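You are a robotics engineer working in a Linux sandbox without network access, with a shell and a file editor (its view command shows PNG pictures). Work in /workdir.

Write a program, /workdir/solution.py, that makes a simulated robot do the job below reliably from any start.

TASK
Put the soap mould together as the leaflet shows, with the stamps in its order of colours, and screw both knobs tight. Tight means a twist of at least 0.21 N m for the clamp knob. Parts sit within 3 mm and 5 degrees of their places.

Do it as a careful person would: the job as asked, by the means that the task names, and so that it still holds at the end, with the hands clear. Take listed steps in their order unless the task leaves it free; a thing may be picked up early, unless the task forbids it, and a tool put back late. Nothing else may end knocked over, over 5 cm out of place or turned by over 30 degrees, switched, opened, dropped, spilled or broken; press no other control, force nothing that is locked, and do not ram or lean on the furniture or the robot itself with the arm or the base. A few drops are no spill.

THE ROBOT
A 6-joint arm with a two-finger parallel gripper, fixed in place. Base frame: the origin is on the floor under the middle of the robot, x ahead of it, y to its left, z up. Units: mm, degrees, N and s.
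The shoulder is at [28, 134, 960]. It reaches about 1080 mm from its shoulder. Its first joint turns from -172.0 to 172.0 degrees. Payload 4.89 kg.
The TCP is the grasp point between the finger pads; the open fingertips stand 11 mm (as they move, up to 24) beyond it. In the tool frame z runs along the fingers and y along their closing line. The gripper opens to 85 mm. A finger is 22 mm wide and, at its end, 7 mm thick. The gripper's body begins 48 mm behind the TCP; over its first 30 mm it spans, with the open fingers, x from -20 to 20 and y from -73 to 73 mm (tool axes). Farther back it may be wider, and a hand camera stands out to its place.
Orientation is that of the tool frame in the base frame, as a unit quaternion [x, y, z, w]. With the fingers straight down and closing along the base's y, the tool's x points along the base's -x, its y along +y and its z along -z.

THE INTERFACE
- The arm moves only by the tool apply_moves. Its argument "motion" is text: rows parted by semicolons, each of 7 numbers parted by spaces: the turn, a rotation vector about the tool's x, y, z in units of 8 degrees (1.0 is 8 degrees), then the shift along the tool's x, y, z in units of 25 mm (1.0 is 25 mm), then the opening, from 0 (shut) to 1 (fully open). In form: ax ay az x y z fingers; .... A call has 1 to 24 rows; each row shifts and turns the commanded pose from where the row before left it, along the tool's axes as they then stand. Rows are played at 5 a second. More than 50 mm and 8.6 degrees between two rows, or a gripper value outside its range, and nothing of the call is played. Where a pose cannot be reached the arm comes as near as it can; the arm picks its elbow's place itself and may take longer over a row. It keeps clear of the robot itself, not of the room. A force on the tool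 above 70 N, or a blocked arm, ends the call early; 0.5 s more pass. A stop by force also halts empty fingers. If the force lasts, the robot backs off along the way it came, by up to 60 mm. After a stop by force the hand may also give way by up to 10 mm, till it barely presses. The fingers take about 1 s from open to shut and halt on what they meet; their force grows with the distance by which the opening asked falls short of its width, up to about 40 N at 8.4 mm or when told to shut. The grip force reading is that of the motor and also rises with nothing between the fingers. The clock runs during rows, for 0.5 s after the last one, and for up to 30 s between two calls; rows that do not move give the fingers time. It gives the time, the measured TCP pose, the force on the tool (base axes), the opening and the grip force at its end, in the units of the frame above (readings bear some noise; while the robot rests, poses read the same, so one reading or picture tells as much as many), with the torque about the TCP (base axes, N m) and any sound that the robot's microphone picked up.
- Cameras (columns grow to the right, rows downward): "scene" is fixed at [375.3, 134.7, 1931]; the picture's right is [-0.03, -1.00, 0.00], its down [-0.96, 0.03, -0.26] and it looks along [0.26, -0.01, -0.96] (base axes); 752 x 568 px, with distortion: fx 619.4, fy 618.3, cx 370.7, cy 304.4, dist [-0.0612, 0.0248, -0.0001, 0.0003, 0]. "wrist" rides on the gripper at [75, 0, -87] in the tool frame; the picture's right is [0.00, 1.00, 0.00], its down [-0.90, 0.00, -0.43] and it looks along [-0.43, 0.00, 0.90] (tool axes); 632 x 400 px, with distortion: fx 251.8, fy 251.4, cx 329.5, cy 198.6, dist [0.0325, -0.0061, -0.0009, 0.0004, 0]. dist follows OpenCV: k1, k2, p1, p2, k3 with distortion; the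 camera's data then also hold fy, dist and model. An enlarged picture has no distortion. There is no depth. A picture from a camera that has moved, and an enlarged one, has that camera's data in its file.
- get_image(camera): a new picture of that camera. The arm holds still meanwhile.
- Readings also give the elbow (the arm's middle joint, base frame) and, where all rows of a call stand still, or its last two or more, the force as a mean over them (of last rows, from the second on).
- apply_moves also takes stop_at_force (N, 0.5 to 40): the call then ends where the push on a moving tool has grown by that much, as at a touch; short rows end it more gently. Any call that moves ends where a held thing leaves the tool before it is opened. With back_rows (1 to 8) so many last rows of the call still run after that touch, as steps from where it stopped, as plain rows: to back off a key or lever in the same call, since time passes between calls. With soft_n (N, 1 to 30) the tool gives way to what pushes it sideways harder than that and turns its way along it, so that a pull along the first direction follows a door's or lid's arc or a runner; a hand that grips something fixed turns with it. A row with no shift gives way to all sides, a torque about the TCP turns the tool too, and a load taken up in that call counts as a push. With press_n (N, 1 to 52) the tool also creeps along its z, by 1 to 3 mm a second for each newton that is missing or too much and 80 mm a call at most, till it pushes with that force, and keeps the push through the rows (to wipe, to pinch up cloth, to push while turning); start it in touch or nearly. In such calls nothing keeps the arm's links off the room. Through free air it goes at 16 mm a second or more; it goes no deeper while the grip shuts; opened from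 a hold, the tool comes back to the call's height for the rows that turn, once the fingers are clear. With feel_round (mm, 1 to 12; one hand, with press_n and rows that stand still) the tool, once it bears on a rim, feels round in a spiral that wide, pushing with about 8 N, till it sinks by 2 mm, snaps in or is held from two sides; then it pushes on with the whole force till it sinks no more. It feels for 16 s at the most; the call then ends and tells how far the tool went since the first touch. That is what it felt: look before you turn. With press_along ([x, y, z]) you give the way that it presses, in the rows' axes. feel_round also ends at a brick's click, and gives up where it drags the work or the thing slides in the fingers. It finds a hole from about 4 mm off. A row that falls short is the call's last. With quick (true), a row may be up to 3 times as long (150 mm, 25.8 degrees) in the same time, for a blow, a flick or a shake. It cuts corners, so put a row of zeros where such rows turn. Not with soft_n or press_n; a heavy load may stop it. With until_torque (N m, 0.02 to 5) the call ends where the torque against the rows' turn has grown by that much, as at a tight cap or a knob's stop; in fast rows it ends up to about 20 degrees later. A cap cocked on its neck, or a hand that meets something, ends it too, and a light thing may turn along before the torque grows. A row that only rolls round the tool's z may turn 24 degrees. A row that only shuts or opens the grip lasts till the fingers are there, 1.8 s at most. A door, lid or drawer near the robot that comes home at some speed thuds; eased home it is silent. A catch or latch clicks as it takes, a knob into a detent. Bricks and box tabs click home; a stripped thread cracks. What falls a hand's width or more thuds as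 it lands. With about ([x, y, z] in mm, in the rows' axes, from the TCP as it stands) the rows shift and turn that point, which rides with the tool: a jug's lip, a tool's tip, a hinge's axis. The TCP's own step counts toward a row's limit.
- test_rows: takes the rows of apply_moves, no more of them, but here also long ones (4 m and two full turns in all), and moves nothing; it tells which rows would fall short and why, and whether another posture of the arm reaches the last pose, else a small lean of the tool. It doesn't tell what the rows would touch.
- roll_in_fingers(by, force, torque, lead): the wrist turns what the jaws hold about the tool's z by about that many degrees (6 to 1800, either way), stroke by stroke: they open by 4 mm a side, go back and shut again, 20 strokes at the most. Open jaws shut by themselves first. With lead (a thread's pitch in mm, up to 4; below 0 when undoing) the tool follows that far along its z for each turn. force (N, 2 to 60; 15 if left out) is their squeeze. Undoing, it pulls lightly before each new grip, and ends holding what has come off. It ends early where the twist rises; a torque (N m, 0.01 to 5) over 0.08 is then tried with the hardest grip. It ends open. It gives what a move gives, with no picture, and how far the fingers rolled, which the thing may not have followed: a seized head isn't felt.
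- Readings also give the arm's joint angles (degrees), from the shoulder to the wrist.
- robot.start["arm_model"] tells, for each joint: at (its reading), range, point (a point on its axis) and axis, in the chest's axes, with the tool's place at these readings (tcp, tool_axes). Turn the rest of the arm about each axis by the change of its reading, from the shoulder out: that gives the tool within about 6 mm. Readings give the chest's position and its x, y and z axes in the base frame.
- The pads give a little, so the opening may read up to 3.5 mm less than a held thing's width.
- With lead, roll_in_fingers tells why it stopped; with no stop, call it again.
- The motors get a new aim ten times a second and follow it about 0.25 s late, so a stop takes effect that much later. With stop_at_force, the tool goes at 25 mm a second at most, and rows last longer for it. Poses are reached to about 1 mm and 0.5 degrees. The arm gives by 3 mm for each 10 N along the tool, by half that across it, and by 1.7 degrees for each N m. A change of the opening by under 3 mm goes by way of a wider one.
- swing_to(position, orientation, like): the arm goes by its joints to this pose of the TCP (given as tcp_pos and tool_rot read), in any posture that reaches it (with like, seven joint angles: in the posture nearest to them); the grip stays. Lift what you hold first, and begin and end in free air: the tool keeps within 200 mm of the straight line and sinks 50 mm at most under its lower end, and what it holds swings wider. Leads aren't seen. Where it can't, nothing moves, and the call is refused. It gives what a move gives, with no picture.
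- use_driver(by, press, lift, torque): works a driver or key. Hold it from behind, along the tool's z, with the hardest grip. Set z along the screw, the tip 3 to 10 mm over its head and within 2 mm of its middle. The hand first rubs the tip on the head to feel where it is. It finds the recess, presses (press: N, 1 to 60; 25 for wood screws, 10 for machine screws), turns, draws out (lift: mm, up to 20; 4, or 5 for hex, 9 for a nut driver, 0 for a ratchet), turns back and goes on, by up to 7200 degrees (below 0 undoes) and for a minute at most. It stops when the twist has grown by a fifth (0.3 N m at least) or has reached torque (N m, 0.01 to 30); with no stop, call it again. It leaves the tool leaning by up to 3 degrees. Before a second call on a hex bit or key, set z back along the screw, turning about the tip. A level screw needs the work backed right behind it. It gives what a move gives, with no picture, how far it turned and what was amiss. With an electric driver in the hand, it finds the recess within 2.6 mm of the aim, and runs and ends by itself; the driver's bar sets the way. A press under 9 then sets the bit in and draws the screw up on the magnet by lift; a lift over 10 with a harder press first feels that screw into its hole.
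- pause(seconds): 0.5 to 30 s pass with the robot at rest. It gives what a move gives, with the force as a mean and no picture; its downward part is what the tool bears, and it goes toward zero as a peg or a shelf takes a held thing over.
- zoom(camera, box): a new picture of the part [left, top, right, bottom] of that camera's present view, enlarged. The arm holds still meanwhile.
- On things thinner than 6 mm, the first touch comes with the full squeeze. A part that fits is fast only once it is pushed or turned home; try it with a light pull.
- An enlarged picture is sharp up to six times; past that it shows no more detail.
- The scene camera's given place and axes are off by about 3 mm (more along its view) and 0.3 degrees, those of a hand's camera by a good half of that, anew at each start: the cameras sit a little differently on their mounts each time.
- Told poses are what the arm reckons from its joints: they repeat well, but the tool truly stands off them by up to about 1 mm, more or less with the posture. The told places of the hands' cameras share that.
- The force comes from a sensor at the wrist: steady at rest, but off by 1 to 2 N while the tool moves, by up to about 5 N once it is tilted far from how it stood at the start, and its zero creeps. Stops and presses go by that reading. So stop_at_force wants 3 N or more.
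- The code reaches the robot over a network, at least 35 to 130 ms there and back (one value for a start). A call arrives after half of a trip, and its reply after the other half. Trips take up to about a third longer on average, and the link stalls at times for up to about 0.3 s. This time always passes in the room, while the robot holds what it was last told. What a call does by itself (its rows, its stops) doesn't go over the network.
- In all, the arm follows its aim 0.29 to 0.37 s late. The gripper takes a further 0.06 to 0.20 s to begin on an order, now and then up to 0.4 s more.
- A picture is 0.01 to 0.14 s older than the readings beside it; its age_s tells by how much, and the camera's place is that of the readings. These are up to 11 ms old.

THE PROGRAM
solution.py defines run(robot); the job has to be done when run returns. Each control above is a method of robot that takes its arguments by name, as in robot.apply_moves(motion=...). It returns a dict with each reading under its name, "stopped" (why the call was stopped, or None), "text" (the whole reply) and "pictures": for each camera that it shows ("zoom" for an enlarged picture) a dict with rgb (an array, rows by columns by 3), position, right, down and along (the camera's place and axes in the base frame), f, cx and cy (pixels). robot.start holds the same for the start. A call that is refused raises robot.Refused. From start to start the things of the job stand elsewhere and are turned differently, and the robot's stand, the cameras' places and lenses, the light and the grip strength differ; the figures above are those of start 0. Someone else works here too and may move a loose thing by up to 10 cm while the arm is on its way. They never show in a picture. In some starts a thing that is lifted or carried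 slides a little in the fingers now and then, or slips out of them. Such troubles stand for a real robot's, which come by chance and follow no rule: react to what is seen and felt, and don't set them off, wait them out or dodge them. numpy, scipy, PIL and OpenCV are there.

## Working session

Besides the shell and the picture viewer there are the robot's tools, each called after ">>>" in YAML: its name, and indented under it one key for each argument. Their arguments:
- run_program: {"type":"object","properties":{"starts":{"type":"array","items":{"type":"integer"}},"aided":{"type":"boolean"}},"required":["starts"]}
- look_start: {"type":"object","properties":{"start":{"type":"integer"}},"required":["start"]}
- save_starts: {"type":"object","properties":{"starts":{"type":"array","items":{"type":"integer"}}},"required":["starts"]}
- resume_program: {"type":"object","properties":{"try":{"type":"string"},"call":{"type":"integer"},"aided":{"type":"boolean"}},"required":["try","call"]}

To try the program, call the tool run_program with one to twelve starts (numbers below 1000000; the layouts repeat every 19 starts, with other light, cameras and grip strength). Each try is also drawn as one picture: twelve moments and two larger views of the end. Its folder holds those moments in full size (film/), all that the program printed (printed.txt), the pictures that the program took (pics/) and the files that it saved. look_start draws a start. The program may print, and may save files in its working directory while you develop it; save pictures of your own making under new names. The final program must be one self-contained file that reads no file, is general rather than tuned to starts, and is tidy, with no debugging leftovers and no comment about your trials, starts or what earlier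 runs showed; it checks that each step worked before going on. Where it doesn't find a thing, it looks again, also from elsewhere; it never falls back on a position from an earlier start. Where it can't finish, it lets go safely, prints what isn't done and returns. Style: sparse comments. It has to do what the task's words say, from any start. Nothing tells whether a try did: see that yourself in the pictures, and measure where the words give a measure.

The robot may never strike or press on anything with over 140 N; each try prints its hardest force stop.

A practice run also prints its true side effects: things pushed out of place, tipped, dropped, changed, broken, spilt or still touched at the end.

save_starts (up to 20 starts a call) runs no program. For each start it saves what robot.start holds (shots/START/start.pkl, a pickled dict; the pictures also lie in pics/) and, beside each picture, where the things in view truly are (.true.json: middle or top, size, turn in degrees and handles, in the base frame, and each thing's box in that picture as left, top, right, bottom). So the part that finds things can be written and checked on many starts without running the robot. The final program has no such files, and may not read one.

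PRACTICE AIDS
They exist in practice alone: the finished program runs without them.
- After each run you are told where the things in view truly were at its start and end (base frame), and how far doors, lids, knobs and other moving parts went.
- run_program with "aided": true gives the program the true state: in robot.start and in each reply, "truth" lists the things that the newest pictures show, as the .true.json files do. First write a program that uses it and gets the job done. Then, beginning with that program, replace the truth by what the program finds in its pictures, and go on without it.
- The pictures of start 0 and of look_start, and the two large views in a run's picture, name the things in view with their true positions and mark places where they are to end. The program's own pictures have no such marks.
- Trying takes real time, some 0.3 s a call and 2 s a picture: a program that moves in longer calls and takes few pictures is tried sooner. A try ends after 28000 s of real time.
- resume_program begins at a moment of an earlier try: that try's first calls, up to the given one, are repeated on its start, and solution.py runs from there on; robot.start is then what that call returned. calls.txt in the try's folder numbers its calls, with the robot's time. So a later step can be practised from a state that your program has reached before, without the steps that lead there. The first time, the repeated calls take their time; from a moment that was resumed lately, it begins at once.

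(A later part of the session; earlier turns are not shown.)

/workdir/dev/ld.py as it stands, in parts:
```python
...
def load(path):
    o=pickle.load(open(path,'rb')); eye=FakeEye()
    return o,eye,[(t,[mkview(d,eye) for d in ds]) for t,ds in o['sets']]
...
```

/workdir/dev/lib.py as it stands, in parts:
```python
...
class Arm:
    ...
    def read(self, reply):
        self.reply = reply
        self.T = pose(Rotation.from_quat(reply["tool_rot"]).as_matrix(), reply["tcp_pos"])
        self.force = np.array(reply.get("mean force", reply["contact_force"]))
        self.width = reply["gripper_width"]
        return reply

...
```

>>> run_program:
  starts: [300,301,302,303,304,305,306,307,308,309]

```text
start 300: the program ran to its end; ended at 1347 s after 750 calls; force stops 0; side effects: none; picture: runs/041_start300/film.png
truly, at the start (base frame, mm): mould side middle [517.0, 225.0, 771.0], turned -90.0 degrees; mould end middle [681.0, 417.0, 769.0], turned -1.0 degrees; clamp bar middle [665.0, -125.0, 759.0], turned -90.0 degrees; mould side middle [485.0, 221.0, 771.0], turned 92.0 degrees; mould end middle [605.0, 484.0, 769.0], turned 0.0 degrees; clamp bar middle [665.0, -191.0, 759.0], turned -90.0 degrees; long divider middle [605.0, 527.0, 769.0], turned 0.0 degrees; short divider middle [605.0, 566.0, 769.0], turned 0.0 degrees; short divider middle [605.0, 605.0, 769.0], turned 0.0 degrees; short divider middle [605.0, 644.0, 769.0], turned 0.0 degrees; flower stamp middle [509.0, -311.0, 746.0], turned -64.0 degrees; star stamp middle [566.0, 19.0, 755.0], turned -42.0 degrees; ring stamp middle [412.0, -41.0, 751.0], turned -111.0 degrees; pearl stamp middle [590.0, -57.0, 755.0], turned 107.0 degrees; ring stamp middle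 [653.0, -72.0, 755.0], turned 167.0 degrees; pearl stamp middle [410.0, 64.0, 751.0], turned 25.0 degrees
truly, at the end (base frame, mm): mould side middle [743.0, 226.0, 784.0], turned 90.0 degrees; mould end middle [664.0, 348.0, 787.0], turned -180.0 degrees; clamp bar middle [665.0, 364.0, 809.0], turned -90.0 degrees; mould side middle [587.0, 225.0, 784.0], turned -90.0 degrees; mould end middle [665.0, 102.0, 787.0], turned 0.0 degrees; clamp bar middle [666.0, 85.0, 809.0], turned -90.0 degrees; long divider middle [665.0, 226.0, 787.0], turned 90.0 degrees; short divider middle [665.0, 225.0, 787.0], turned 0.0 degrees; short divider middle [664.0, 285.0, 787.0], turned 0.0 degrees; short divider middle [665.0, 165.0, 787.0], turned 0.0 degrees; flower stamp middle [628.0, 195.0, 773.0], turned -19.0 degrees; star stamp middle [628.0, 135.0, 773.0], turned 33.0 degrees; ring stamp middle [627.0, 315.0, 773.0], turned -97.0 degrees; pearl stamp middle [702.0, 135.0, 773.0], turned 122.0 degrees; ring stamp middle [702.0, 195.0, 773.0], turned -133.0 degrees; pearl stamp middle [628.0, 255.0, 773.0], turned 39.0 degrees
Trying again: the mould end did not come up.
Trying again: the mould end has slid in the fingers.
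The mould is together and both knobs are tight.

start 301: the program ran to its end; ended at 1345 s after 706 calls; force stops 0; side effects: none; picture: runs/041_start301/film.png
truly, at the start (base frame, mm): mould side middle [517.0, 275.0, 771.0], turned -90.0 degrees; mould end middle [733.0, 803.0, 760.0], turned -1.0 degrees; clamp bar middle [665.0, -75.0, 759.0], turned -90.0 degrees; mould side middle [452.0, 79.0, 771.0], turned -90.0 degrees; mould end middle [605.0, 534.0, 769.0], turned 0.0 degrees; clamp bar middle [636.0, -168.0, 755.0], turned -71.0 degrees; long divider middle [605.0, 577.0, 769.0], turned 0.0 degrees; short divider middle [605.0, 616.0, 769.0], turned 0.0 degrees; short divider middle [605.0, 655.0, 769.0], turned 0.0 degrees; short divider middle [605.0, 694.0, 769.0], turned 0.0 degrees; flower stamp middle [640.0, -9.0, 755.0], turned -90.0 degrees; star stamp middle [408.0, 23.0, 746.0], turned 80.0 degrees; ring stamp middle [565.0, -9.0, 755.0], turned -90.0 degrees; pearl stamp middle [495.0, -5.0, 755.0], turned -7.0 degrees; ring stamp middle [640.0, 57.0, 755.0], turned -90.0 degrees; pearl stamp middle [468.0, 281.0, 755.0], turned -85.0 degrees
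truly, at the end (base frame, mm): mould side middle [743.0, 275.0, 784.0], turned 90.0 degrees; mould end middle [665.0, 152.0, 787.0], turned 0.0 degrees; clamp bar middle [665.0, 414.0, 809.0], turned -90.0 degrees; mould side middle [587.0, 275.0, 784.0], turned -90.0 degrees; mould end middle [665.0, 398.0, 787.0], turned 180.0 degrees; clamp bar middle [665.0, 136.0, 809.0], turned -90.0 degrees; long divider middle [665.0, 275.0, 787.0], turned 90.0 degrees; short divider middle [665.0, 275.0, 787.0], turned 0.0 degrees; short divider middle [665.0, 335.0, 787.0], turned 0.0 degrees; short divider middle [665.0, 215.0, 787.0], turned 0.0 degrees; flower stamp middle [702.0, 365.0, 773.0], turned -75.0 degrees; star stamp middle [628.0, 185.0, 773.0], turned 80.0 degrees; ring stamp middle [628.0, 365.0, 773.0], turned -61.0 degrees; pearl stamp middle [628.0, 305.0, 773.0], turned 8.0 degrees; ring stamp middle [702.0, 245.0, 773.0], turned -90.0 degrees; pearl stamp middle [702.0, 185.0, 773.0], turned -100.0 degrees
The mould is together and both knobs are tight.

start 302: the program ran to its end; ended at 1325 s after 708 calls; force stops 0; side effects: none; picture: runs/041_start302/film.png
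truly, at the start (base frame, mm): mould side middle [667.0, 225.0, 771.0], turned -90.0 degrees; mould end middle [755.0, 440.0, 769.0], turned 0.0 degrees; clamp bar middle [815.0, -125.0, 759.0], turned -90.0 degrees; mould side middle [615.0, 225.0, 771.0], turned -90.0 degrees; mould end middle [740.0, 412.0, 769.0], turned 179.0 degrees; clamp bar middle [907.0, -224.0, 751.0], turned -60.0 degrees; long divider middle [755.0, 527.0, 769.0], turned 0.0 degrees; short divider middle [755.0, 566.0, 769.0], turned 0.0 degrees; short divider middle [755.0, 605.0, 769.0], turned 0.0 degrees; short divider middle [755.0, 644.0, 769.0], turned 0.0 degrees; flower stamp middle [760.0, -217.0, 755.0], turned -73.0 degrees; star stamp middle [789.0, -9.0, 755.0], turned -21.0 degrees; ring stamp middle [713.0, -330.0, 746.0], turned -144.0 degrees; pearl stamp middle [737.0, -64.0, 755.0], turned 12.0 degrees; ring stamp middle [919.0, -13.0, 755.0], turned -70.0 degrees; pearl stamp middle [569.0, -107.0, 753.0], turned 139.0 degrees
truly, at the end (base frame, mm): mould side middle [892.0, 225.0, 784.0], turned 90.0 degrees; mould end middle [814.0, 102.0, 787.0], turned 0.0 degrees; clamp bar middle [814.0, 364.0, 809.0], turned -90.0 degrees; mould side middle [736.0, 225.0, 784.0], turned -90.0 degrees; mould end middle [814.0, 348.0, 787.0], turned 180.0 degrees; clamp bar middle [814.0, 86.0, 809.0], turned -90.0 degrees; long divider middle [814.0, 225.0, 787.0], turned 90.0 degrees; short divider middle [814.0, 225.0, 787.0], turned 0.0 degrees; short divider middle [814.0, 285.0, 787.0], turned 0.0 degrees; short divider middle [814.0, 165.0, 787.0], turned 180.0 degrees; flower stamp middle [778.0, 195.0, 773.0], turned -43.0 degrees; star stamp middle [777.0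, 135.0, 773.0], turned 51.0 degrees; ring stamp middle [777.0, 315.0, 773.0], turned -99.0 degrees; pearl stamp middle [852.0, 135.0, 773.0], turned 27.0 degrees; ring stamp middle [851.0, 195.0, 773.0], turned -55.0 degrees; pearl stamp middle [777.0, 255.0, 773.0], turned -174.0 degrees
Trying again: a yellow stamp is not where it was.
Trying again: a yellow stamp is not where it was.
The mould is together and both knobs are tight.

start 303: the program ran to its end; ended at 1311 s after 679 calls; force stops 0; side effects: none; picture: runs/041_start303/film.png
truly, at the start (base frame, mm): mould side middle [617.0, 175.0, 771.0], turned -90.0 degrees; mould end middle [705.0, 390.0, 769.0], turned 0.0 degrees; clamp bar middle [902.0, -134.0, 755.0], turned 106.0 degrees; mould side middle [565.0, 175.0, 771.0], turned -90.0 degrees; mould end middle [705.0, 434.0, 769.0], turned 0.0 degrees; clamp bar middle [695.0, -313.0, 755.0], turned 25.0 degrees; long divider middle [705.0, 477.0, 769.0], turned 0.0 degrees; short divider middle [705.0, 516.0, 769.0], turned 0.0 degrees; short divider middle [705.0, 555.0, 769.0], turned 0.0 degrees; short divider middle [705.0, 594.0, 769.0], turned 0.0 degrees; flower stamp middle [764.0, -52.0, 755.0], turned -8.0 degrees; ring stamp middle [693.0, -174.0, 755.0], turned 71.0 degrees; pearl stamp middle [821.0, -261.0, 755.0], turned -77.0 degrees; ring stamp middle [829.0, -31.0, 755.0], turned -133.0 degrees; pearl stamp middle [689.0, -105.0, 755.0], turned 105.0 degrees; flower stamp middle [630.0, -41.0, 755.0], turned 174.0 degrees
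truly, at the end (base frame, mm): mould side middle [843.0, 176.0, 784.0], turned 90.0 degrees; mould end middle [765.0, 298.0, 787.0], turned -180.0 degrees; clamp bar middle [765.0, 314.0, 809.0], turned 90.0 degrees; mould side middle [687.0, 175.0, 784.0], turned -90.0 degrees; mould end middle [765.0, 52.0, 787.0], turned 0.0 degrees; clamp bar middle [765.0, 36.0, 809.0], turned 90.0 degrees; long divider middle [765.0, 176.0, 787.0], turned 90.0 degrees; short divider middle [765.0, 176.0, 787.0], turned 0.0 degrees; short divider middle [765.0, 236.0, 787.0], turned 0.0 degrees; short divider middle [765.0, 116.0, 787.0], turned 0.0 degrees; flower stamp middle [802.0, 265.0, 773.0], turned 23.0 degrees; star stamp middle [728.0, 85.0, 773.0], turned -82.0 degrees; ring stamp middle [728.0, 265.0, 773.0], turned 117.0 degrees; pearl stamp middle [728.0, 205.0, 773.0], turned -47.0 degrees; ring stamp middle [802.0, 145.0, 773.0], turned -164.0 degrees; pearl stamp middle [802.0, 85.0, 773.0], turned 120.0 degrees
The mould is together and both knobs are tight.

start 304: the program ran to its end; ended at 1443 s after 786 calls; force stops 0; side effects: none; picture: runs/041_start304/film.png
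truly, at the start (base frame, mm): mould side middle [689.0, 108.0, 771.0], turned 89.0 degrees; mould end middle [726.0, 628.0, 765.0], turned 55.0 degrees; clamp bar middle [815.0, -225.0, 759.0], turned -90.0 degrees; mould side middle [615.0, 125.0, 771.0], turned -90.0 degrees; mould end middle [853.0, 543.0, 769.0], turned 94.0 degrees; clamp bar middle [900.0, -338.0, 751.0], turned 134.0 degrees; long divider middle [755.0, 427.0, 769.0], turned 0.0 degrees; short divider middle [755.0, 466.0, 769.0], turned 0.0 degrees; short divider middle [755.0, 505.0, 769.0], turned 0.0 degrees; short divider middle [755.0, 544.0, 769.0], turned 0.0 degrees; flower stamp middle [801.0, -147.0, 755.0], turned 61.0 degrees; star stamp middle [651.0, -426.0, 746.0], turned -119.0 degrees; ring stamp middle [579.0, -259.0, 755.0], turned -43.0 degrees; pearl stamp middle [1020.0, -183.0, 746.0], turned -11.0 degrees; ring stamp middle [601.0, -173.0, 755.0], turned 128.0 degrees; pearl stamp middle [720.0, -399.0, 746.0], turned -21.0 degrees
truly, at the end (base frame, mm): mould side middle [893.0, 125.0, 784.0], turned 90.0 degrees; mould end middle [814.0, 2.0, 787.0], turned 0.0 degrees; clamp bar middle [815.0, 264.0, 809.0], turned -90.0 degrees; mould side middle [737.0, 126.0, 784.0], turned -90.0 degrees; mould end middle [815.0, 248.0, 787.0], turned 180.0 degrees; clamp bar middle [814.0, -14.0, 809.0], turned 90.0 degrees; long divider middle [815.0, 126.0, 787.0], turned -90.0 degrees; short divider middle [815.0, 125.0, 787.0], turned 0.0 degrees; short divider middle [815.0, 185.0, 787.0], turned 0.0 degrees; short divider middle [814.0, 65.0, 787.0], turned 0.0 degrees; flower stamp middle [852.0, 215.0, 773.0], turned 76.0 degrees; star stamp middle [778.0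, 35.0, 773.0], turned -89.0 degrees; ring stamp middle [778.0, 215.0, 773.0], turned 2.0 degrees; pearl stamp middle [852.0, 35.0, 773.0], turned -70.0 degrees; ring stamp middle [852.0, 95.0, 773.0], turned 172.0 degrees; pearl stamp middle [778.0, 155.0, 773.0], turned 23.0 degrees
Trying again: the move ended early: stopped in row 7: the held thing left the tool; the commanded pose is now the measured one.
Trying again: the short divider has slid in the fingers.
The mould is together and both knobs are tight.

start 305: the program ran to its end; ended at 1270 s after 685 calls; force stops 0; side effects: none; picture: runs/041_start305/film.png
truly, at the start (base frame, mm): mould side middle [517.0, 325.0, 771.0], turned -90.0 degrees; mould end middle [605.0, 540.0, 769.0], turned 0.0 degrees; clamp bar middle [665.0, -25.0, 759.0], turned -90.0 degrees; mould side middle [465.0, 325.0, 771.0], turned -90.0 degrees; mould end middle [605.0, 584.0, 769.0], turned 0.0 degrees; clamp bar middle [643.0, -177.0, 755.0], turned -154.0 degrees; long divider middle [605.0, 627.0, 769.0], turned 0.0 degrees; short divider middle [605.0, 666.0, 769.0], turned 0.0 degrees; short divider middle [605.0, 705.0, 769.0], turned 0.0 degrees; short divider middle [605.0, 744.0, 769.0], turned 0.0 degrees; flower stamp middle [840.0, -156.0, 746.0], turned -116.0 degrees; star stamp middle [442.0, 108.0, 755.0], turned 147.0 degrees; ring stamp middle [426.0, -60.0, 755.0], turned -179.0 degrees; pearl stamp middle [620.0, 99.0, 755.0], turned -97.0 degrees; ring stamp middle [430.0, 2.0, 755.0], turned 123.0 degrees; pearl stamp middle [413.0, 283.0, 751.0], turned 115.0 degrees
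truly, at the end (base frame, mm): mould side middle [743.0, 326.0, 784.0], turned 90.0 degrees; mould end middle [665.0, 449.0, 787.0], turned -180.0 degrees; clamp bar middle [665.0, 464.0, 809.0], turned -90.0 degrees; mould side middle [587.0, 326.0, 784.0], turned -90.0 degrees; mould end middle [665.0, 203.0, 787.0], turned 0.0 degrees; clamp bar middle [665.0, 187.0, 809.0], turned -90.0 degrees; long divider middle [665.0, 326.0, 787.0], turned 90.0 degrees; short divider middle [665.0, 326.0, 787.0], turned 0.0 degrees; short divider middle [665.0, 386.0, 787.0], turned 0.0 degrees; short divider middle [665.0, 266.0, 787.0], turned 0.0 degrees; flower stamp middle [628.0, 295.0, 773.0], turned -86.0 degrees; star stamp middle [628.0, 235.0, 773.0], turned 162.0 degrees; ring stamp middle [628.0, 415.0, 773.0], turned -119.0 degrees; pearl stamp middle [702.0, 236.0, 773.0], turned -82.0 degrees; ring stamp middle [702.0, 295.0, 773.0], turned 153.0 degrees; pearl stamp middle [628.0, 356.0, 773.0], turned 102.0 degrees
The mould is together and both knobs are tight.

start 306: the program ran to its end; ended at 1333 s after 708 calls; force stops 0; side effects: none; picture: runs/041_start306/film.png
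truly, at the start (base frame, mm): mould side middle [567.0, 275.0, 771.0], turned -90.0 degrees; mould end middle [731.0, 488.0, 769.0], turned -5.0 degrees; clamp bar middle [715.0, -75.0, 759.0], turned -90.0 degrees; mould side middle [465.0, 355.0, 762.0], turned 89.0 degrees; mould end middle [655.0, 534.0, 769.0], turned 0.0 degrees; clamp bar middle [715.0, -141.0, 759.0], turned -90.0 degrees; long divider middle [655.0, 577.0, 769.0], turned 0.0 degrees; short divider middle [655.0, 616.0, 769.0], turned 0.0 degrees; short divider middle [655.0, 655.0, 769.0], turned 0.0 degrees; short divider middle [655.0, 694.0, 769.0], turned 0.0 degrees; flower stamp middle [536.0, -238.0, 746.0], turned 69.0 degrees; star stamp middle [754.0, 67.0, 755.0], turned -132.0 degrees; ring stamp middle [526.0, 211.0, 755.0], turned -99.0 degrees; pearl stamp middle [504.0, -130.0, 755.0], turned -95.0 degrees; ring stamp middle [597.0, 24.0, 755.0], turned 115.0 degrees; pearl stamp middle [791.0, -5.0, 755.0], turned 64.0 degrees
truly, at the end (base frame, mm): mould side middle [793.0, 275.0, 784.0], turned 90.0 degrees; mould end middle [716.0, 398.0, 787.0], turned 180.0 degrees; clamp bar middle [715.0, 414.0, 809.0], turned -91.0 degrees; mould side middle [637.0, 276.0, 784.0], turned -90.0 degrees; mould end middle [715.0, 152.0, 787.0], turned 0.0 degrees; clamp bar middle [714.0, 136.0, 809.0], turned -90.0 degrees; long divider middle [715.0, 276.0, 787.0], turned 90.0 degrees; short divider middle [715.0, 275.0, 787.0], turned 0.0 degrees; short divider middle [715.0, 335.0, 787.0], turned 0.0 degrees; short divider middle [715.0, 215.0, 787.0], turned 180.0 degrees; flower stamp middle [678.0, 245.0, 773.0], turned 126.0 degrees; star stamp middle [752.0, 305.0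, 773.0], turned -118.0 degrees; ring stamp middle [752.0, 245.0, 773.0], turned -85.0 degrees; pearl stamp middle [678.0, 306.0, 773.0], turned -51.0 degrees; ring stamp middle [678.0, 366.0, 773.0], turned 145.0 degrees; pearl stamp middle [752.0, 185.0, 773.0], turned 77.0 degrees
The mould is together and both knobs are tight.

start 307: the program ran to its end; ended at 1473 s after 796 calls; force stops 0; side effects: none; picture: runs/041_start307/film.png
truly, at the start (base frame, mm): mould side middle [617.0, 175.0, 771.0], turned -90.0 degrees; mould end middle [705.0, 390.0, 769.0], turned 0.0 degrees; clamp bar middle [902.0, -168.0, 755.0], turned -77.0 degrees; mould side middle [565.0, 175.0, 771.0], turned -90.0 degrees; mould end middle [717.0, 655.0, 745.0], turned 176.0 degrees; clamp bar middle [765.0, -241.0, 759.0], turned -90.0 degrees; long divider middle [705.0, 477.0, 769.0], turned 0.0 degrees; short divider middle [705.0, 516.0, 769.0], turned 0.0 degrees; short divider middle [705.0, 555.0, 769.0], turned 0.0 degrees; short divider middle [705.0, 594.0, 769.0], turned 0.0 degrees; flower stamp middle [771.0, -364.0, 746.0], turned -113.0 degrees; star stamp middle [593.0, -240.0, 755.0], turned -166.0 degrees; ring stamp middle [637.0, -354.0, 746.0], turned -149.0 degrees; pearl stamp middle [543.0, -109.0, 755.0], turned -8.0 degrees; ring stamp middle [507.0, 24.0, 746.0], turned -21.0 degrees; pearl stamp middle [516.0, 167.0, 752.0], turned -90.0 degrees
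truly, at the end (base frame, mm): mould side middle [843.0, 176.0, 784.0], turned 90.0 degrees; mould end middle [765.0, 299.0, 787.0], turned 180.0 degrees; clamp bar middle [765.0, 314.0, 809.0], turned -90.0 degrees; mould side middle [687.0, 176.0, 784.0], turned -90.0 degrees; mould end middle [765.0, 52.0, 787.0], turned -180.0 degrees; clamp bar middle [765.0, 37.0, 809.0], turned -90.0 degrees; long divider middle [765.0, 176.0, 787.0], turned 90.0 degrees; short divider middle [765.0, 176.0, 787.0], turned 0.0 degrees; short divider middle [765.0, 236.0, 787.0], turned 0.0 degrees; short divider middle [765.0, 116.0, 787.0], turned 0.0 degrees; flower stamp middle [728.0, 145.0, 773.0], turned -67.0 degrees; star stamp middle [728.0, 86.0, 773.0], turned -136.0 degrees; ring stamp middle [728.0, 265.0, 773.0], turned -89.0 degrees; pearl stamp middle [728.0, 205.0, 773.0], turned 22.0 degrees; ring stamp middle [802.0, 145.0, 773.0], turned -21.0 degrees; pearl stamp middle [802.0, 85.0, 773.0], turned -90.0 degrees
Trying again: a pink stamp is not where it was.
Trying again: a pink stamp is not where it was.
The mould is together and both knobs are tight.

start 308: the program ran to its end; ended at 1320 s after 716 calls; force stops 0; side effects: none; picture: runs/041_start308/film.png
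truly, at the start (base frame, mm): mould side middle [567.0, 275.0, 771.0], turned -90.0 degrees; mould end middle [655.0, 490.0, 769.0], turned 0.0 degrees; clamp bar middle [715.0, -75.0, 759.0], turned -90.0 degrees; mould side middle [515.0, 275.0, 771.0], turned -90.0 degrees; mould end middle [655.0, 534.0, 769.0], turned 0.0 degrees; clamp bar middle [709.0, -208.0, 755.0], turned 127.0 degrees; long divider middle [655.0, 577.0, 769.0], turned 0.0 degrees; short divider middle [655.0, 616.0, 769.0], turned 0.0 degrees; short divider middle [655.0, 655.0, 769.0], turned 0.0 degrees; short divider middle [655.0, 694.0, 769.0], turned 0.0 degrees; flower stamp middle [779.0, 66.0, 755.0], turned 35.0 degrees; star stamp middle [544.0, 22.0, 755.0], turned -176.0 degrees; ring stamp middle [471.0, 224.0, 754.0], turned 102.0 degrees; pearl stamp middle [848.0, -13.0, 751.0], turned -89.0 degrees; ring stamp middle [472.0, -81.0, 754.0], turned -164.0 degrees; pearl stamp middle [453.0, 89.0, 746.0], turned -175.0 degrees
truly, at the end (base frame, mm): mould side middle [793.0, 275.0, 784.0], turned 90.0 degrees; mould end middle [715.0, 398.0, 787.0], turned -180.0 degrees; clamp bar middle [715.0, 413.0, 809.0], turned -90.0 degrees; mould side middle [637.0, 275.0, 784.0], turned -90.0 degrees; mould end middle [715.0, 152.0, 787.0], turned 0.0 degrees; clamp bar middle [716.0, 136.0, 809.0], turned 90.0 degrees; long divider middle [715.0, 275.0, 787.0], turned 90.0 degrees; short divider middle [715.0, 275.0, 787.0], turned 0.0 degrees; short divider middle [715.0, 335.0, 787.0], turned 0.0 degrees; short divider middle [715.0, 215.0, 787.0], turned -180.0 degrees; flower stamp middle [752.0, 366.0, 773.0], turned 5.0 degrees; star stamp middle [678.0, 185.0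, 773.0], turned -161.0 degrees; ring stamp middle [752.0, 246.0, 773.0], turned 96.0 degrees; pearl stamp middle [752.0, 185.0, 773.0], turned -74.0 degrees; ring stamp middle [678.0, 365.0, 773.0], turned -137.0 degrees; pearl stamp middle [678.0, 305.0, 773.0], turned -160.0 degrees
Trying again: the blue stamp has left the fingers.
The mould is together and both knobs are tight.

start 309: the program ran to its end; ended at 1438 s after 769 calls; force stops 0; side effects: none; picture: runs/041_start309/film.png
truly, at the start (base frame, mm): mould side middle [452.0, 220.0, 746.0], turned -90.0 degrees; mould end middle [655.0, 390.0, 769.0], turned 0.0 degrees; clamp bar middle [715.0, -175.0, 759.0], turned -90.0 degrees; mould side middle [515.0, 175.0, 771.0], turned -90.0 degrees; mould end middle [682.0, 681.0, 745.0], turned 29.0 degrees; clamp bar middle [715.0, -241.0, 759.0], turned -90.0 degrees; long divider middle [655.0, 477.0, 769.0], turned 0.0 degrees; short divider middle [655.0, 516.0, 769.0], turned 0.0 degrees; short divider middle [655.0, 555.0, 769.0], turned 0.0 degrees; short divider middle [655.0, 594.0, 769.0], turned 0.0 degrees; flower stamp middle [656.0, -332.0, 746.0], turned -71.0 degrees; star stamp middle [586.0, 45.0, 755.0], turned 174.0 degrees; ring stamp middle [730.0, -375.0, 746.0], turned -26.0 degrees; pearl stamp middle [584.0, 125.0, 755.0], turned -105.0 degrees; ring stamp middle [958.0, -65.0, 746.0], turned 42.0 degrees; pearl stamp middle [457.0, -2.0, 746.0], turned 52.0 degrees
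truly, at the end (base frame, mm): mould side middle [637.0, 175.0, 784.0], turned -90.0 degrees; mould end middle [715.0, 298.0, 787.0], turned 180.0 degrees; clamp bar middle [715.0, 314.0, 809.0], turned -90.0 degrees; mould side middle [793.0, 175.0, 784.0], turned 90.0 degrees; mould end middle [715.0, 52.0, 787.0], turned 0.0 degrees; clamp bar middle [716.0, 36.0, 809.0], turned -90.0 degrees; long divider middle [715.0, 175.0, 787.0], turned 90.0 degrees; short divider middle [715.0, 175.0, 787.0], turned 0.0 degrees; short divider middle [715.0, 235.0, 787.0], turned 0.0 degrees; short divider middle [715.0, 115.0, 787.0], turned 0.0 degrees; flower stamp middle [678.0, 145.0, 773.0], turned -26.0 degrees; star stamp middle [678.0, 85.0, 773.0], turned -171.0 degrees; ring stamp middle [678.0, 265.0, 773.0], turned 32.0 degrees; pearl stamp middle [752.0, 85.0, 773.0], turned -105.0 degrees; ring stamp middle [752.0, 145.0, 773.0], turned 87.0 degrees; pearl stamp middle [678.0, 205.0, 773.0], turned 52.0 degrees
The mould is together and both knobs are tight.
```

```bash
cd /workdir; cp -r src src_ctx12; for s in runs/041_*; do echo $s $(grep -c "twist" $s/log.txt) $(grep -ci "crack" $s/log.txt) $(grep -E "listcomp|unseated" $s/log.txt | awk '{print $NF}' | sort -n | tr '\n' ' ' | cut -c1-60); done; grep -h roll_in runs/041_start30[01]/log.txt | cut -c1-420; ls runs/041_start300/film; grep -hE "TROUBLE|SLID" runs/041_*/log.txt | cut -c1-150
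```

```text
runs/041_start300 2 0 0.85 0.85 0.85 0.85 0.87 0.88 0.88 0.88 0.89 0.89 0.89 0.89
runs/041_start301 2 0 0.82 0.85 0.85 0.89 0.89 0.89 0.89 0.89
runs/041_start302 2 0 0.83 0.85 0.85 0.85 0.86 0.87 0.88 0.88 0.89 0.89 0.89 0.89
runs/041_start303 2 0 0.81 0.84 0.85 0.86 0.87 0.88 0.88 0.88
runs/041_start304 2 0 0.82 0.83 0.83 0.85 0.85 0.85 0.85 0.86 0.87 0.88 0.88 0.88
runs/041_start305 2 0 0.87 0.88 0.89 0.89 0.89 0.90 0.94 0.94
runs/041_start306 2 0 0.85 0.89 0.89 0.89 0.90 0.90 0.94 0.94
runs/041_start307 2 0 0.83 0.85 0.85 0.85 0.87 0.88 0.88 0.89 0.89 0.89 0.89 0.89
runs/041_start308 2 0 0.83 0.85 0.87 0.87 0.89 0.89 0.89 0.89 0.89 0.89 0.89
runs/041_start309 2 0 0.83 0.85 0.87 0.88 0.89 0.89 0.89 0.89
 712 1088.0      roll_in_fingers {'stopped': 'the twist at the wrist rose to the torque asked for'} F [0.7, 0.2, 1.5] w 44.9 0.1 z 847.2 xes: [[1.0, 0.0, 0.0], [0.0, 1.0, 0.0], [0.0, 0.0, 1.0]] fingers rolled: 390.0 strokes: 5 stopped: the twist at the wrist rose to the torque asked for
 741 1299.4      roll_in_fingers {'stopped': 'the twist at the wrist rose to the torque asked for'} F [0.7, -1.0, 0.9] w 44.9 0.1 z 852.9 xes: [[1.0, 0.0, 0.0], [0.0, 1.0, 0.0], [0.0, 0.0, 1.0]] fingers rolled: 394.0 strokes: 5 stopped: the twist at the wrist rose to the torque asked for
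 664 1071.2      roll_in_fingers {'stopped': 'the twist at the wrist rose to the torque asked for'} F [0.5, 0.3, 0.0] w 44.8 0.1 z 849.1 xes: [[1.0, 0.0, 0.0], [0.0, 1.0, 0.0], [0.0, 0.0, 1.0]] fingers rolled: 371.0 strokes: 5 stopped: the twist at the wrist rose to the torque asked for
 697 1294.7      roll_in_fingers {'stopped': 'the twist at the wrist rose to the torque asked for'} F [0.5, 0.7, 0.5] w 44.4 0.1 z 847.4 xes: [[1.0, 0.0, 0.0], [0.0, 1.0, 0.0], [0.0, 0.0, 1.0]] fingers rolled: 388.0 strokes: 5 stopped: the twist at the wrist rose to the torque asked for
00_0s.png
01_37s.png
02_100s.png
03_146s.png
04_203s.png
05_282s.png
06_441s.png
07_607s.png
08_794s.png
09_930s.png
10_1146s.png
11_1347s.png
 172  230.2   hold#23 [ 0.1  0.1 -0.   0.  -1.9  0. ] 0.88 w 33.6 SLID
 274  370.4   hold#43 [0.1 0.  4.9 0.  0.  0. ] 0.96 w 12.0 SLID
 305  418.2   hold#48 [ 0.1 -0.   5.3  0.   0.1  0.1] 0.96 w 12.0 SLID
 362  499.3 TROUBLE the mould end did not come up
 404  547.2   hold#66 [-0.2  0.1  2.7  0.  -1.   0. ] 0.94 w 10.1 SLID
 404  547.2 TROUBLE the mould end has slid in the fingers
 409  556.0   hold#67 [-0.3  0.1  2.8  0.1 -1.1 -0. ] 0.94 w 10.1 SLID
 437  594.1   hold#71 [-0.3  0.1  1.6 -0.  -2.2  0.1] 0.94 w 10.1 SLID
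 733 1158.1   hold#124 [ 1.7 -0.1  3.9 -0.   0.4  0. ] 0.85 w 29.5 SLID
  87  110.8 TROUBLE a yellow stamp is not where it was
 239  332.5 TROUBLE a yellow stamp is not where it was
 273  380.9   hold#43 [ 0.1 -0.   2.8 -0.   0.  -0. ] 0.93 w 12.1 SLID
 454  641.9 TROUBLE the move ended early: stopped in row 7: the held thing left the tool; the commanded pose is now the measured one
 568  782.5   hold#102 [-0.6 -0.1  1.8  0.2 -1.8  0. ] 0.93 w 3.9 SLID
 568  782.5 TROUBLE the short divider has slid in the fingers
 223  303.0   hold#33 [ 0.9 -0.   0.7  0.  -2.  -0. ] 0.88 w 33.5 SLID
 212  302.6 TROUBLE a pink stamp is not where it was
 217  309.1 TROUBLE a pink stamp is not where it was
 430  606.0   hold#73 [ 0.6  0.  11.2  0.  -3.7 -0.1] 0.92 w 10.1 SLID
 123  162.4 TROUBLE the blue stamp has left the fingers
 348  465.4   hold#57 [-0.6  0.   3.1  0.1 -4.2 -0. ] 0.94 w 10.0 SLID
 176  242.0   hold#23 [-0.3 -0.   0.1  0.   2.8  0. ] 0.85 w 34.0 SLID
 282  392.1   hold#43 [ 0.   0.1  2.4 -0.  -0.  -0.1] 0.96 w 11.8 SLID
 316  445.5   hold#48 [ 0.1 -0.1 -5.  -0.1 -2.1  0. ] 0.93 w 11.8 SLID
 435  621.3   hold#66 [ 0.5 -0.1  3.2 -0.   0.6 -0.1] 0.95 w 10.0 SLID
 466  667.5   hold#71 [-0.3  0.1  2.2 -0.1 -2.9 -0. ] 0.94 w 10.0 SLID
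 752 1241.0   hold#116 [ 0.3  0.1  2.6 -0.   0.4 -0. ] 0.88 w 29.6 SLID
```

View /workdir/runs/041_start304/film.png

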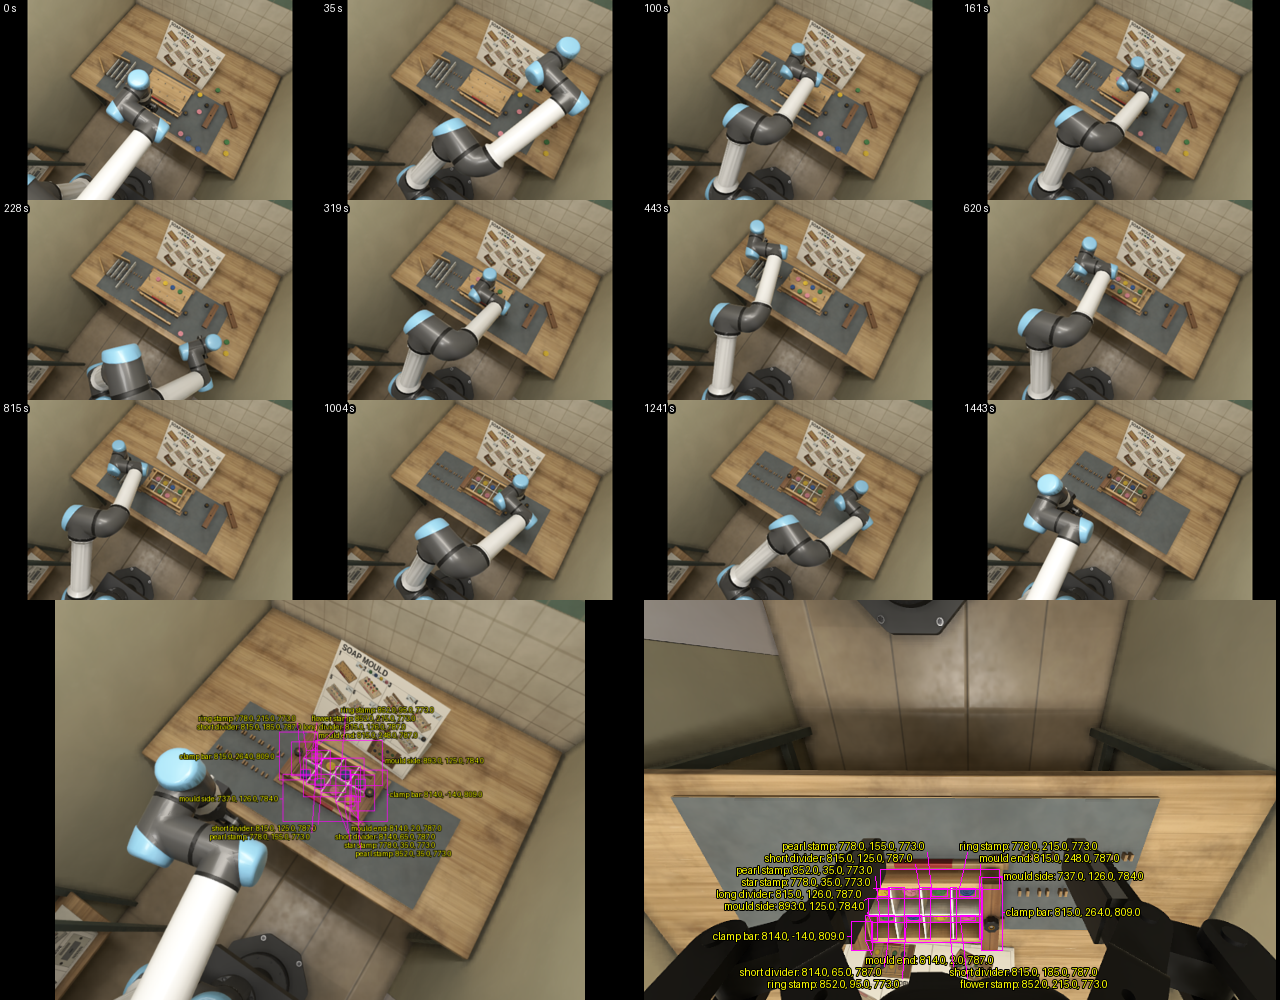

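```bash
cd /workdir && ls runs/041_start300/pics | head -5; ls runs/041_start300/pics | tail -6; ls runs/041_start300/pics | wc -l; sed -n 1,30p runs/041_start300/calls.txt | cut -c1-130; tail -8 runs/041_start300/calls.txt | cut -c1-130
```

```text
000_scene.json
000_scene.png
000_wrist.json
000_wrist.png
002_zoom.json
804_zoom.json
804_zoom.png
805_zoom.json
805_zoom.png
806_zoom.json
806_zoom.png
524
1 1.9 s apply_moves
2 1.9 s zoom
3 2.0 s zoom
4 2.1 s zoom
5 2.1 s zoom
6 4.7 s apply_moves
7 4.7 s zoom
8 4.8 s zoom
9 7.5 s apply_moves
10 7.5 s zoom
11 7.6 s zoom
12 7.6 s zoom
13 7.7 s zoom
14 10.6 s apply_moves
15 10.6 s zoom
16 10.7 s zoom
17 10.8 s zoom
18 10.8 s zoom
19 13.9 s apply_moves
20 14.0 s zoom
21 14.0 s zoom
22 17.1 s apply_moves
23 17.2 s zoom
24 17.2 s zoom
25 19.5 s apply_moves
26 19.5 s zoom
27 20.7 s zoom
28 22.6 s apply_moves
29 22.6 s zoom
30 22.7 s zoom
743 1342.1 s apply_moves
744 1342.1 s zoom
745 1344.0 s apply_moves
746 1344.0 s zoom
747 1344.1 s zoom
748 1344.2 s zoom
749 1344.2 s zoom
750 1346.7 s apply_moves
```

```bash
cd /workdir && cat > dev/order.py <<'EOF'
"sheet: the leaflet's panel beside the finished mould from above, for each start of a run"
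import sys,glob,json,cv2,numpy as np
rows=[]
for d in sorted(glob.glob('/workdir/runs/%s_*'%sys.argv[1])):
    zs=sorted(glob.glob(d+'/pics/*_zoom.png'),key=lambda f:int(f.split('/')[-1].split('_')[0]))
    J=[json.load(open(f[:-3]+'json')) for f in zs]
    key=lambda j:tuple(np.round(j['position']))
    early=[i for i in range(15,32) if J[i]['along'][2]>-0.85 and J[i]['along'][0]>0.5 and key(J[i])==key(J[i-1]) and key(J[i+1])!=key(J[i]) and key(J[i-2])!=key(J[i])]
    leaf=cv2.imread(zs[early[-1]])
    last=[i for i in range(len(J)-8,len(J)) if key(J[i])==key(J[-1])]
    c=np.array(J[-1]['position']); out=np.zeros((400,560,3),np.uint8)
    for i in last:
        j=J[i]; R=np.array([j['right'],j['down'],j['along']]); K=np.array([[j['f'],0,j['cx']],[0,j['f'],j['cy']],[0,0,1]])
        A=np.array([[0,-.5,20+100],[-.5,0,140],[0,0,778-c[2]]])
        im=cv2.warpPerspective(cv2.imread(zs[i]),K@R@A,(560,400),flags=cv2.INTER_LINEAR|cv2.WARP_INVERSE_MAP); m=im.any(2); out[m]=im[m]
    im=np.hstack([leaf,out]); cv2.putText(im,d[-3:],(5,30),0,1,(0,0,255),2); rows.append(cv2.resize(im,None,fx=.62,fy=.62,interpolation=cv2.INTER_AREA))
rows+=[0*rows[0]]*(len(rows)%2)
cv2.imwrite('/workdir/v/o.png',np.vstack([np.hstack(rows[i:i+2]) for i in range(0,len(rows),2)]))
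EOF
cat runs/041_start300/pics/806_zoom.json | head -c 600; ./py dev/order.py 041
```

```text
{"position": [644.8, 226.3, 1046.8], "right": [0.0006, 1.0, -0.0008], "down": [0.9035, -0.0002, 0.4286], "along": [0.4286, -0.0009, -0.9035], "f": 1285.1, "cx": -10.1, "cy": 565.8, "age_s": 0.026}Traceback (most recent call last):
  File "/workdir/dev/order.py", line 16, in <module>
    im=np.hstack([leaf,out]); cv2.putText(im,d[-3:],(5,30),0,1,(0,0,255),2); rows.append(cv2.resize(im,None,fx=.62,fy=.62,interpolation=cv2.INTER_AREA))
    return _nx.concatenate(arrs, 1, dtype=dtype, casting=casting)
           ~~~~~~~~~~~~~~~^^^^^^^^^^^^^^^^^^^^^^^^^^^^^^^^^^^^^^^
ValueError: all the input array dimensions except for the concatenation axis must match exactly, but along dimension 0, the array at index 0 has size 396 and the array at index 1 has size 400
```

View /workdir/v/o.png

```text
The path /workdir/v/o.png does not exist. Please provide a valid path.
```

```bash
cd /workdir && sed -i 's/leaf=cv2.imread(zs\[early\[-1\]\])/leaf=cv2.resize(cv2.imread(zs[early[-1]]),(632,400))/' dev/order.py && ./py dev/order.py 041
```

```text
Traceback (most recent call last):
  File "/workdir/dev/order.py", line 9, in <module>
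    leaf=cv2.resize(cv2.imread(zs[early[-1]]),(632,400))
                                  ~~~~~^^^^
IndexError: list index out of range
```

View /workdir/v/o.png

```text
The path /workdir/v/o.png does not exist. Please provide a valid path.
```

```bash
cd /workdir && python - <<'EOF'
s=open('dev/order.py').read()
i=s.index('    early='); j=s.index('\n',i)
s=s[:i]+"    early=[i for i in range(12,40) if J[i]['along'][2]>-0.7 and J[i]['along'][0]>0.7]"+s[j:]
open('dev/order.py','w').write(s)
EOF
./py dev/order.py 041
```

```text
(no output)
```

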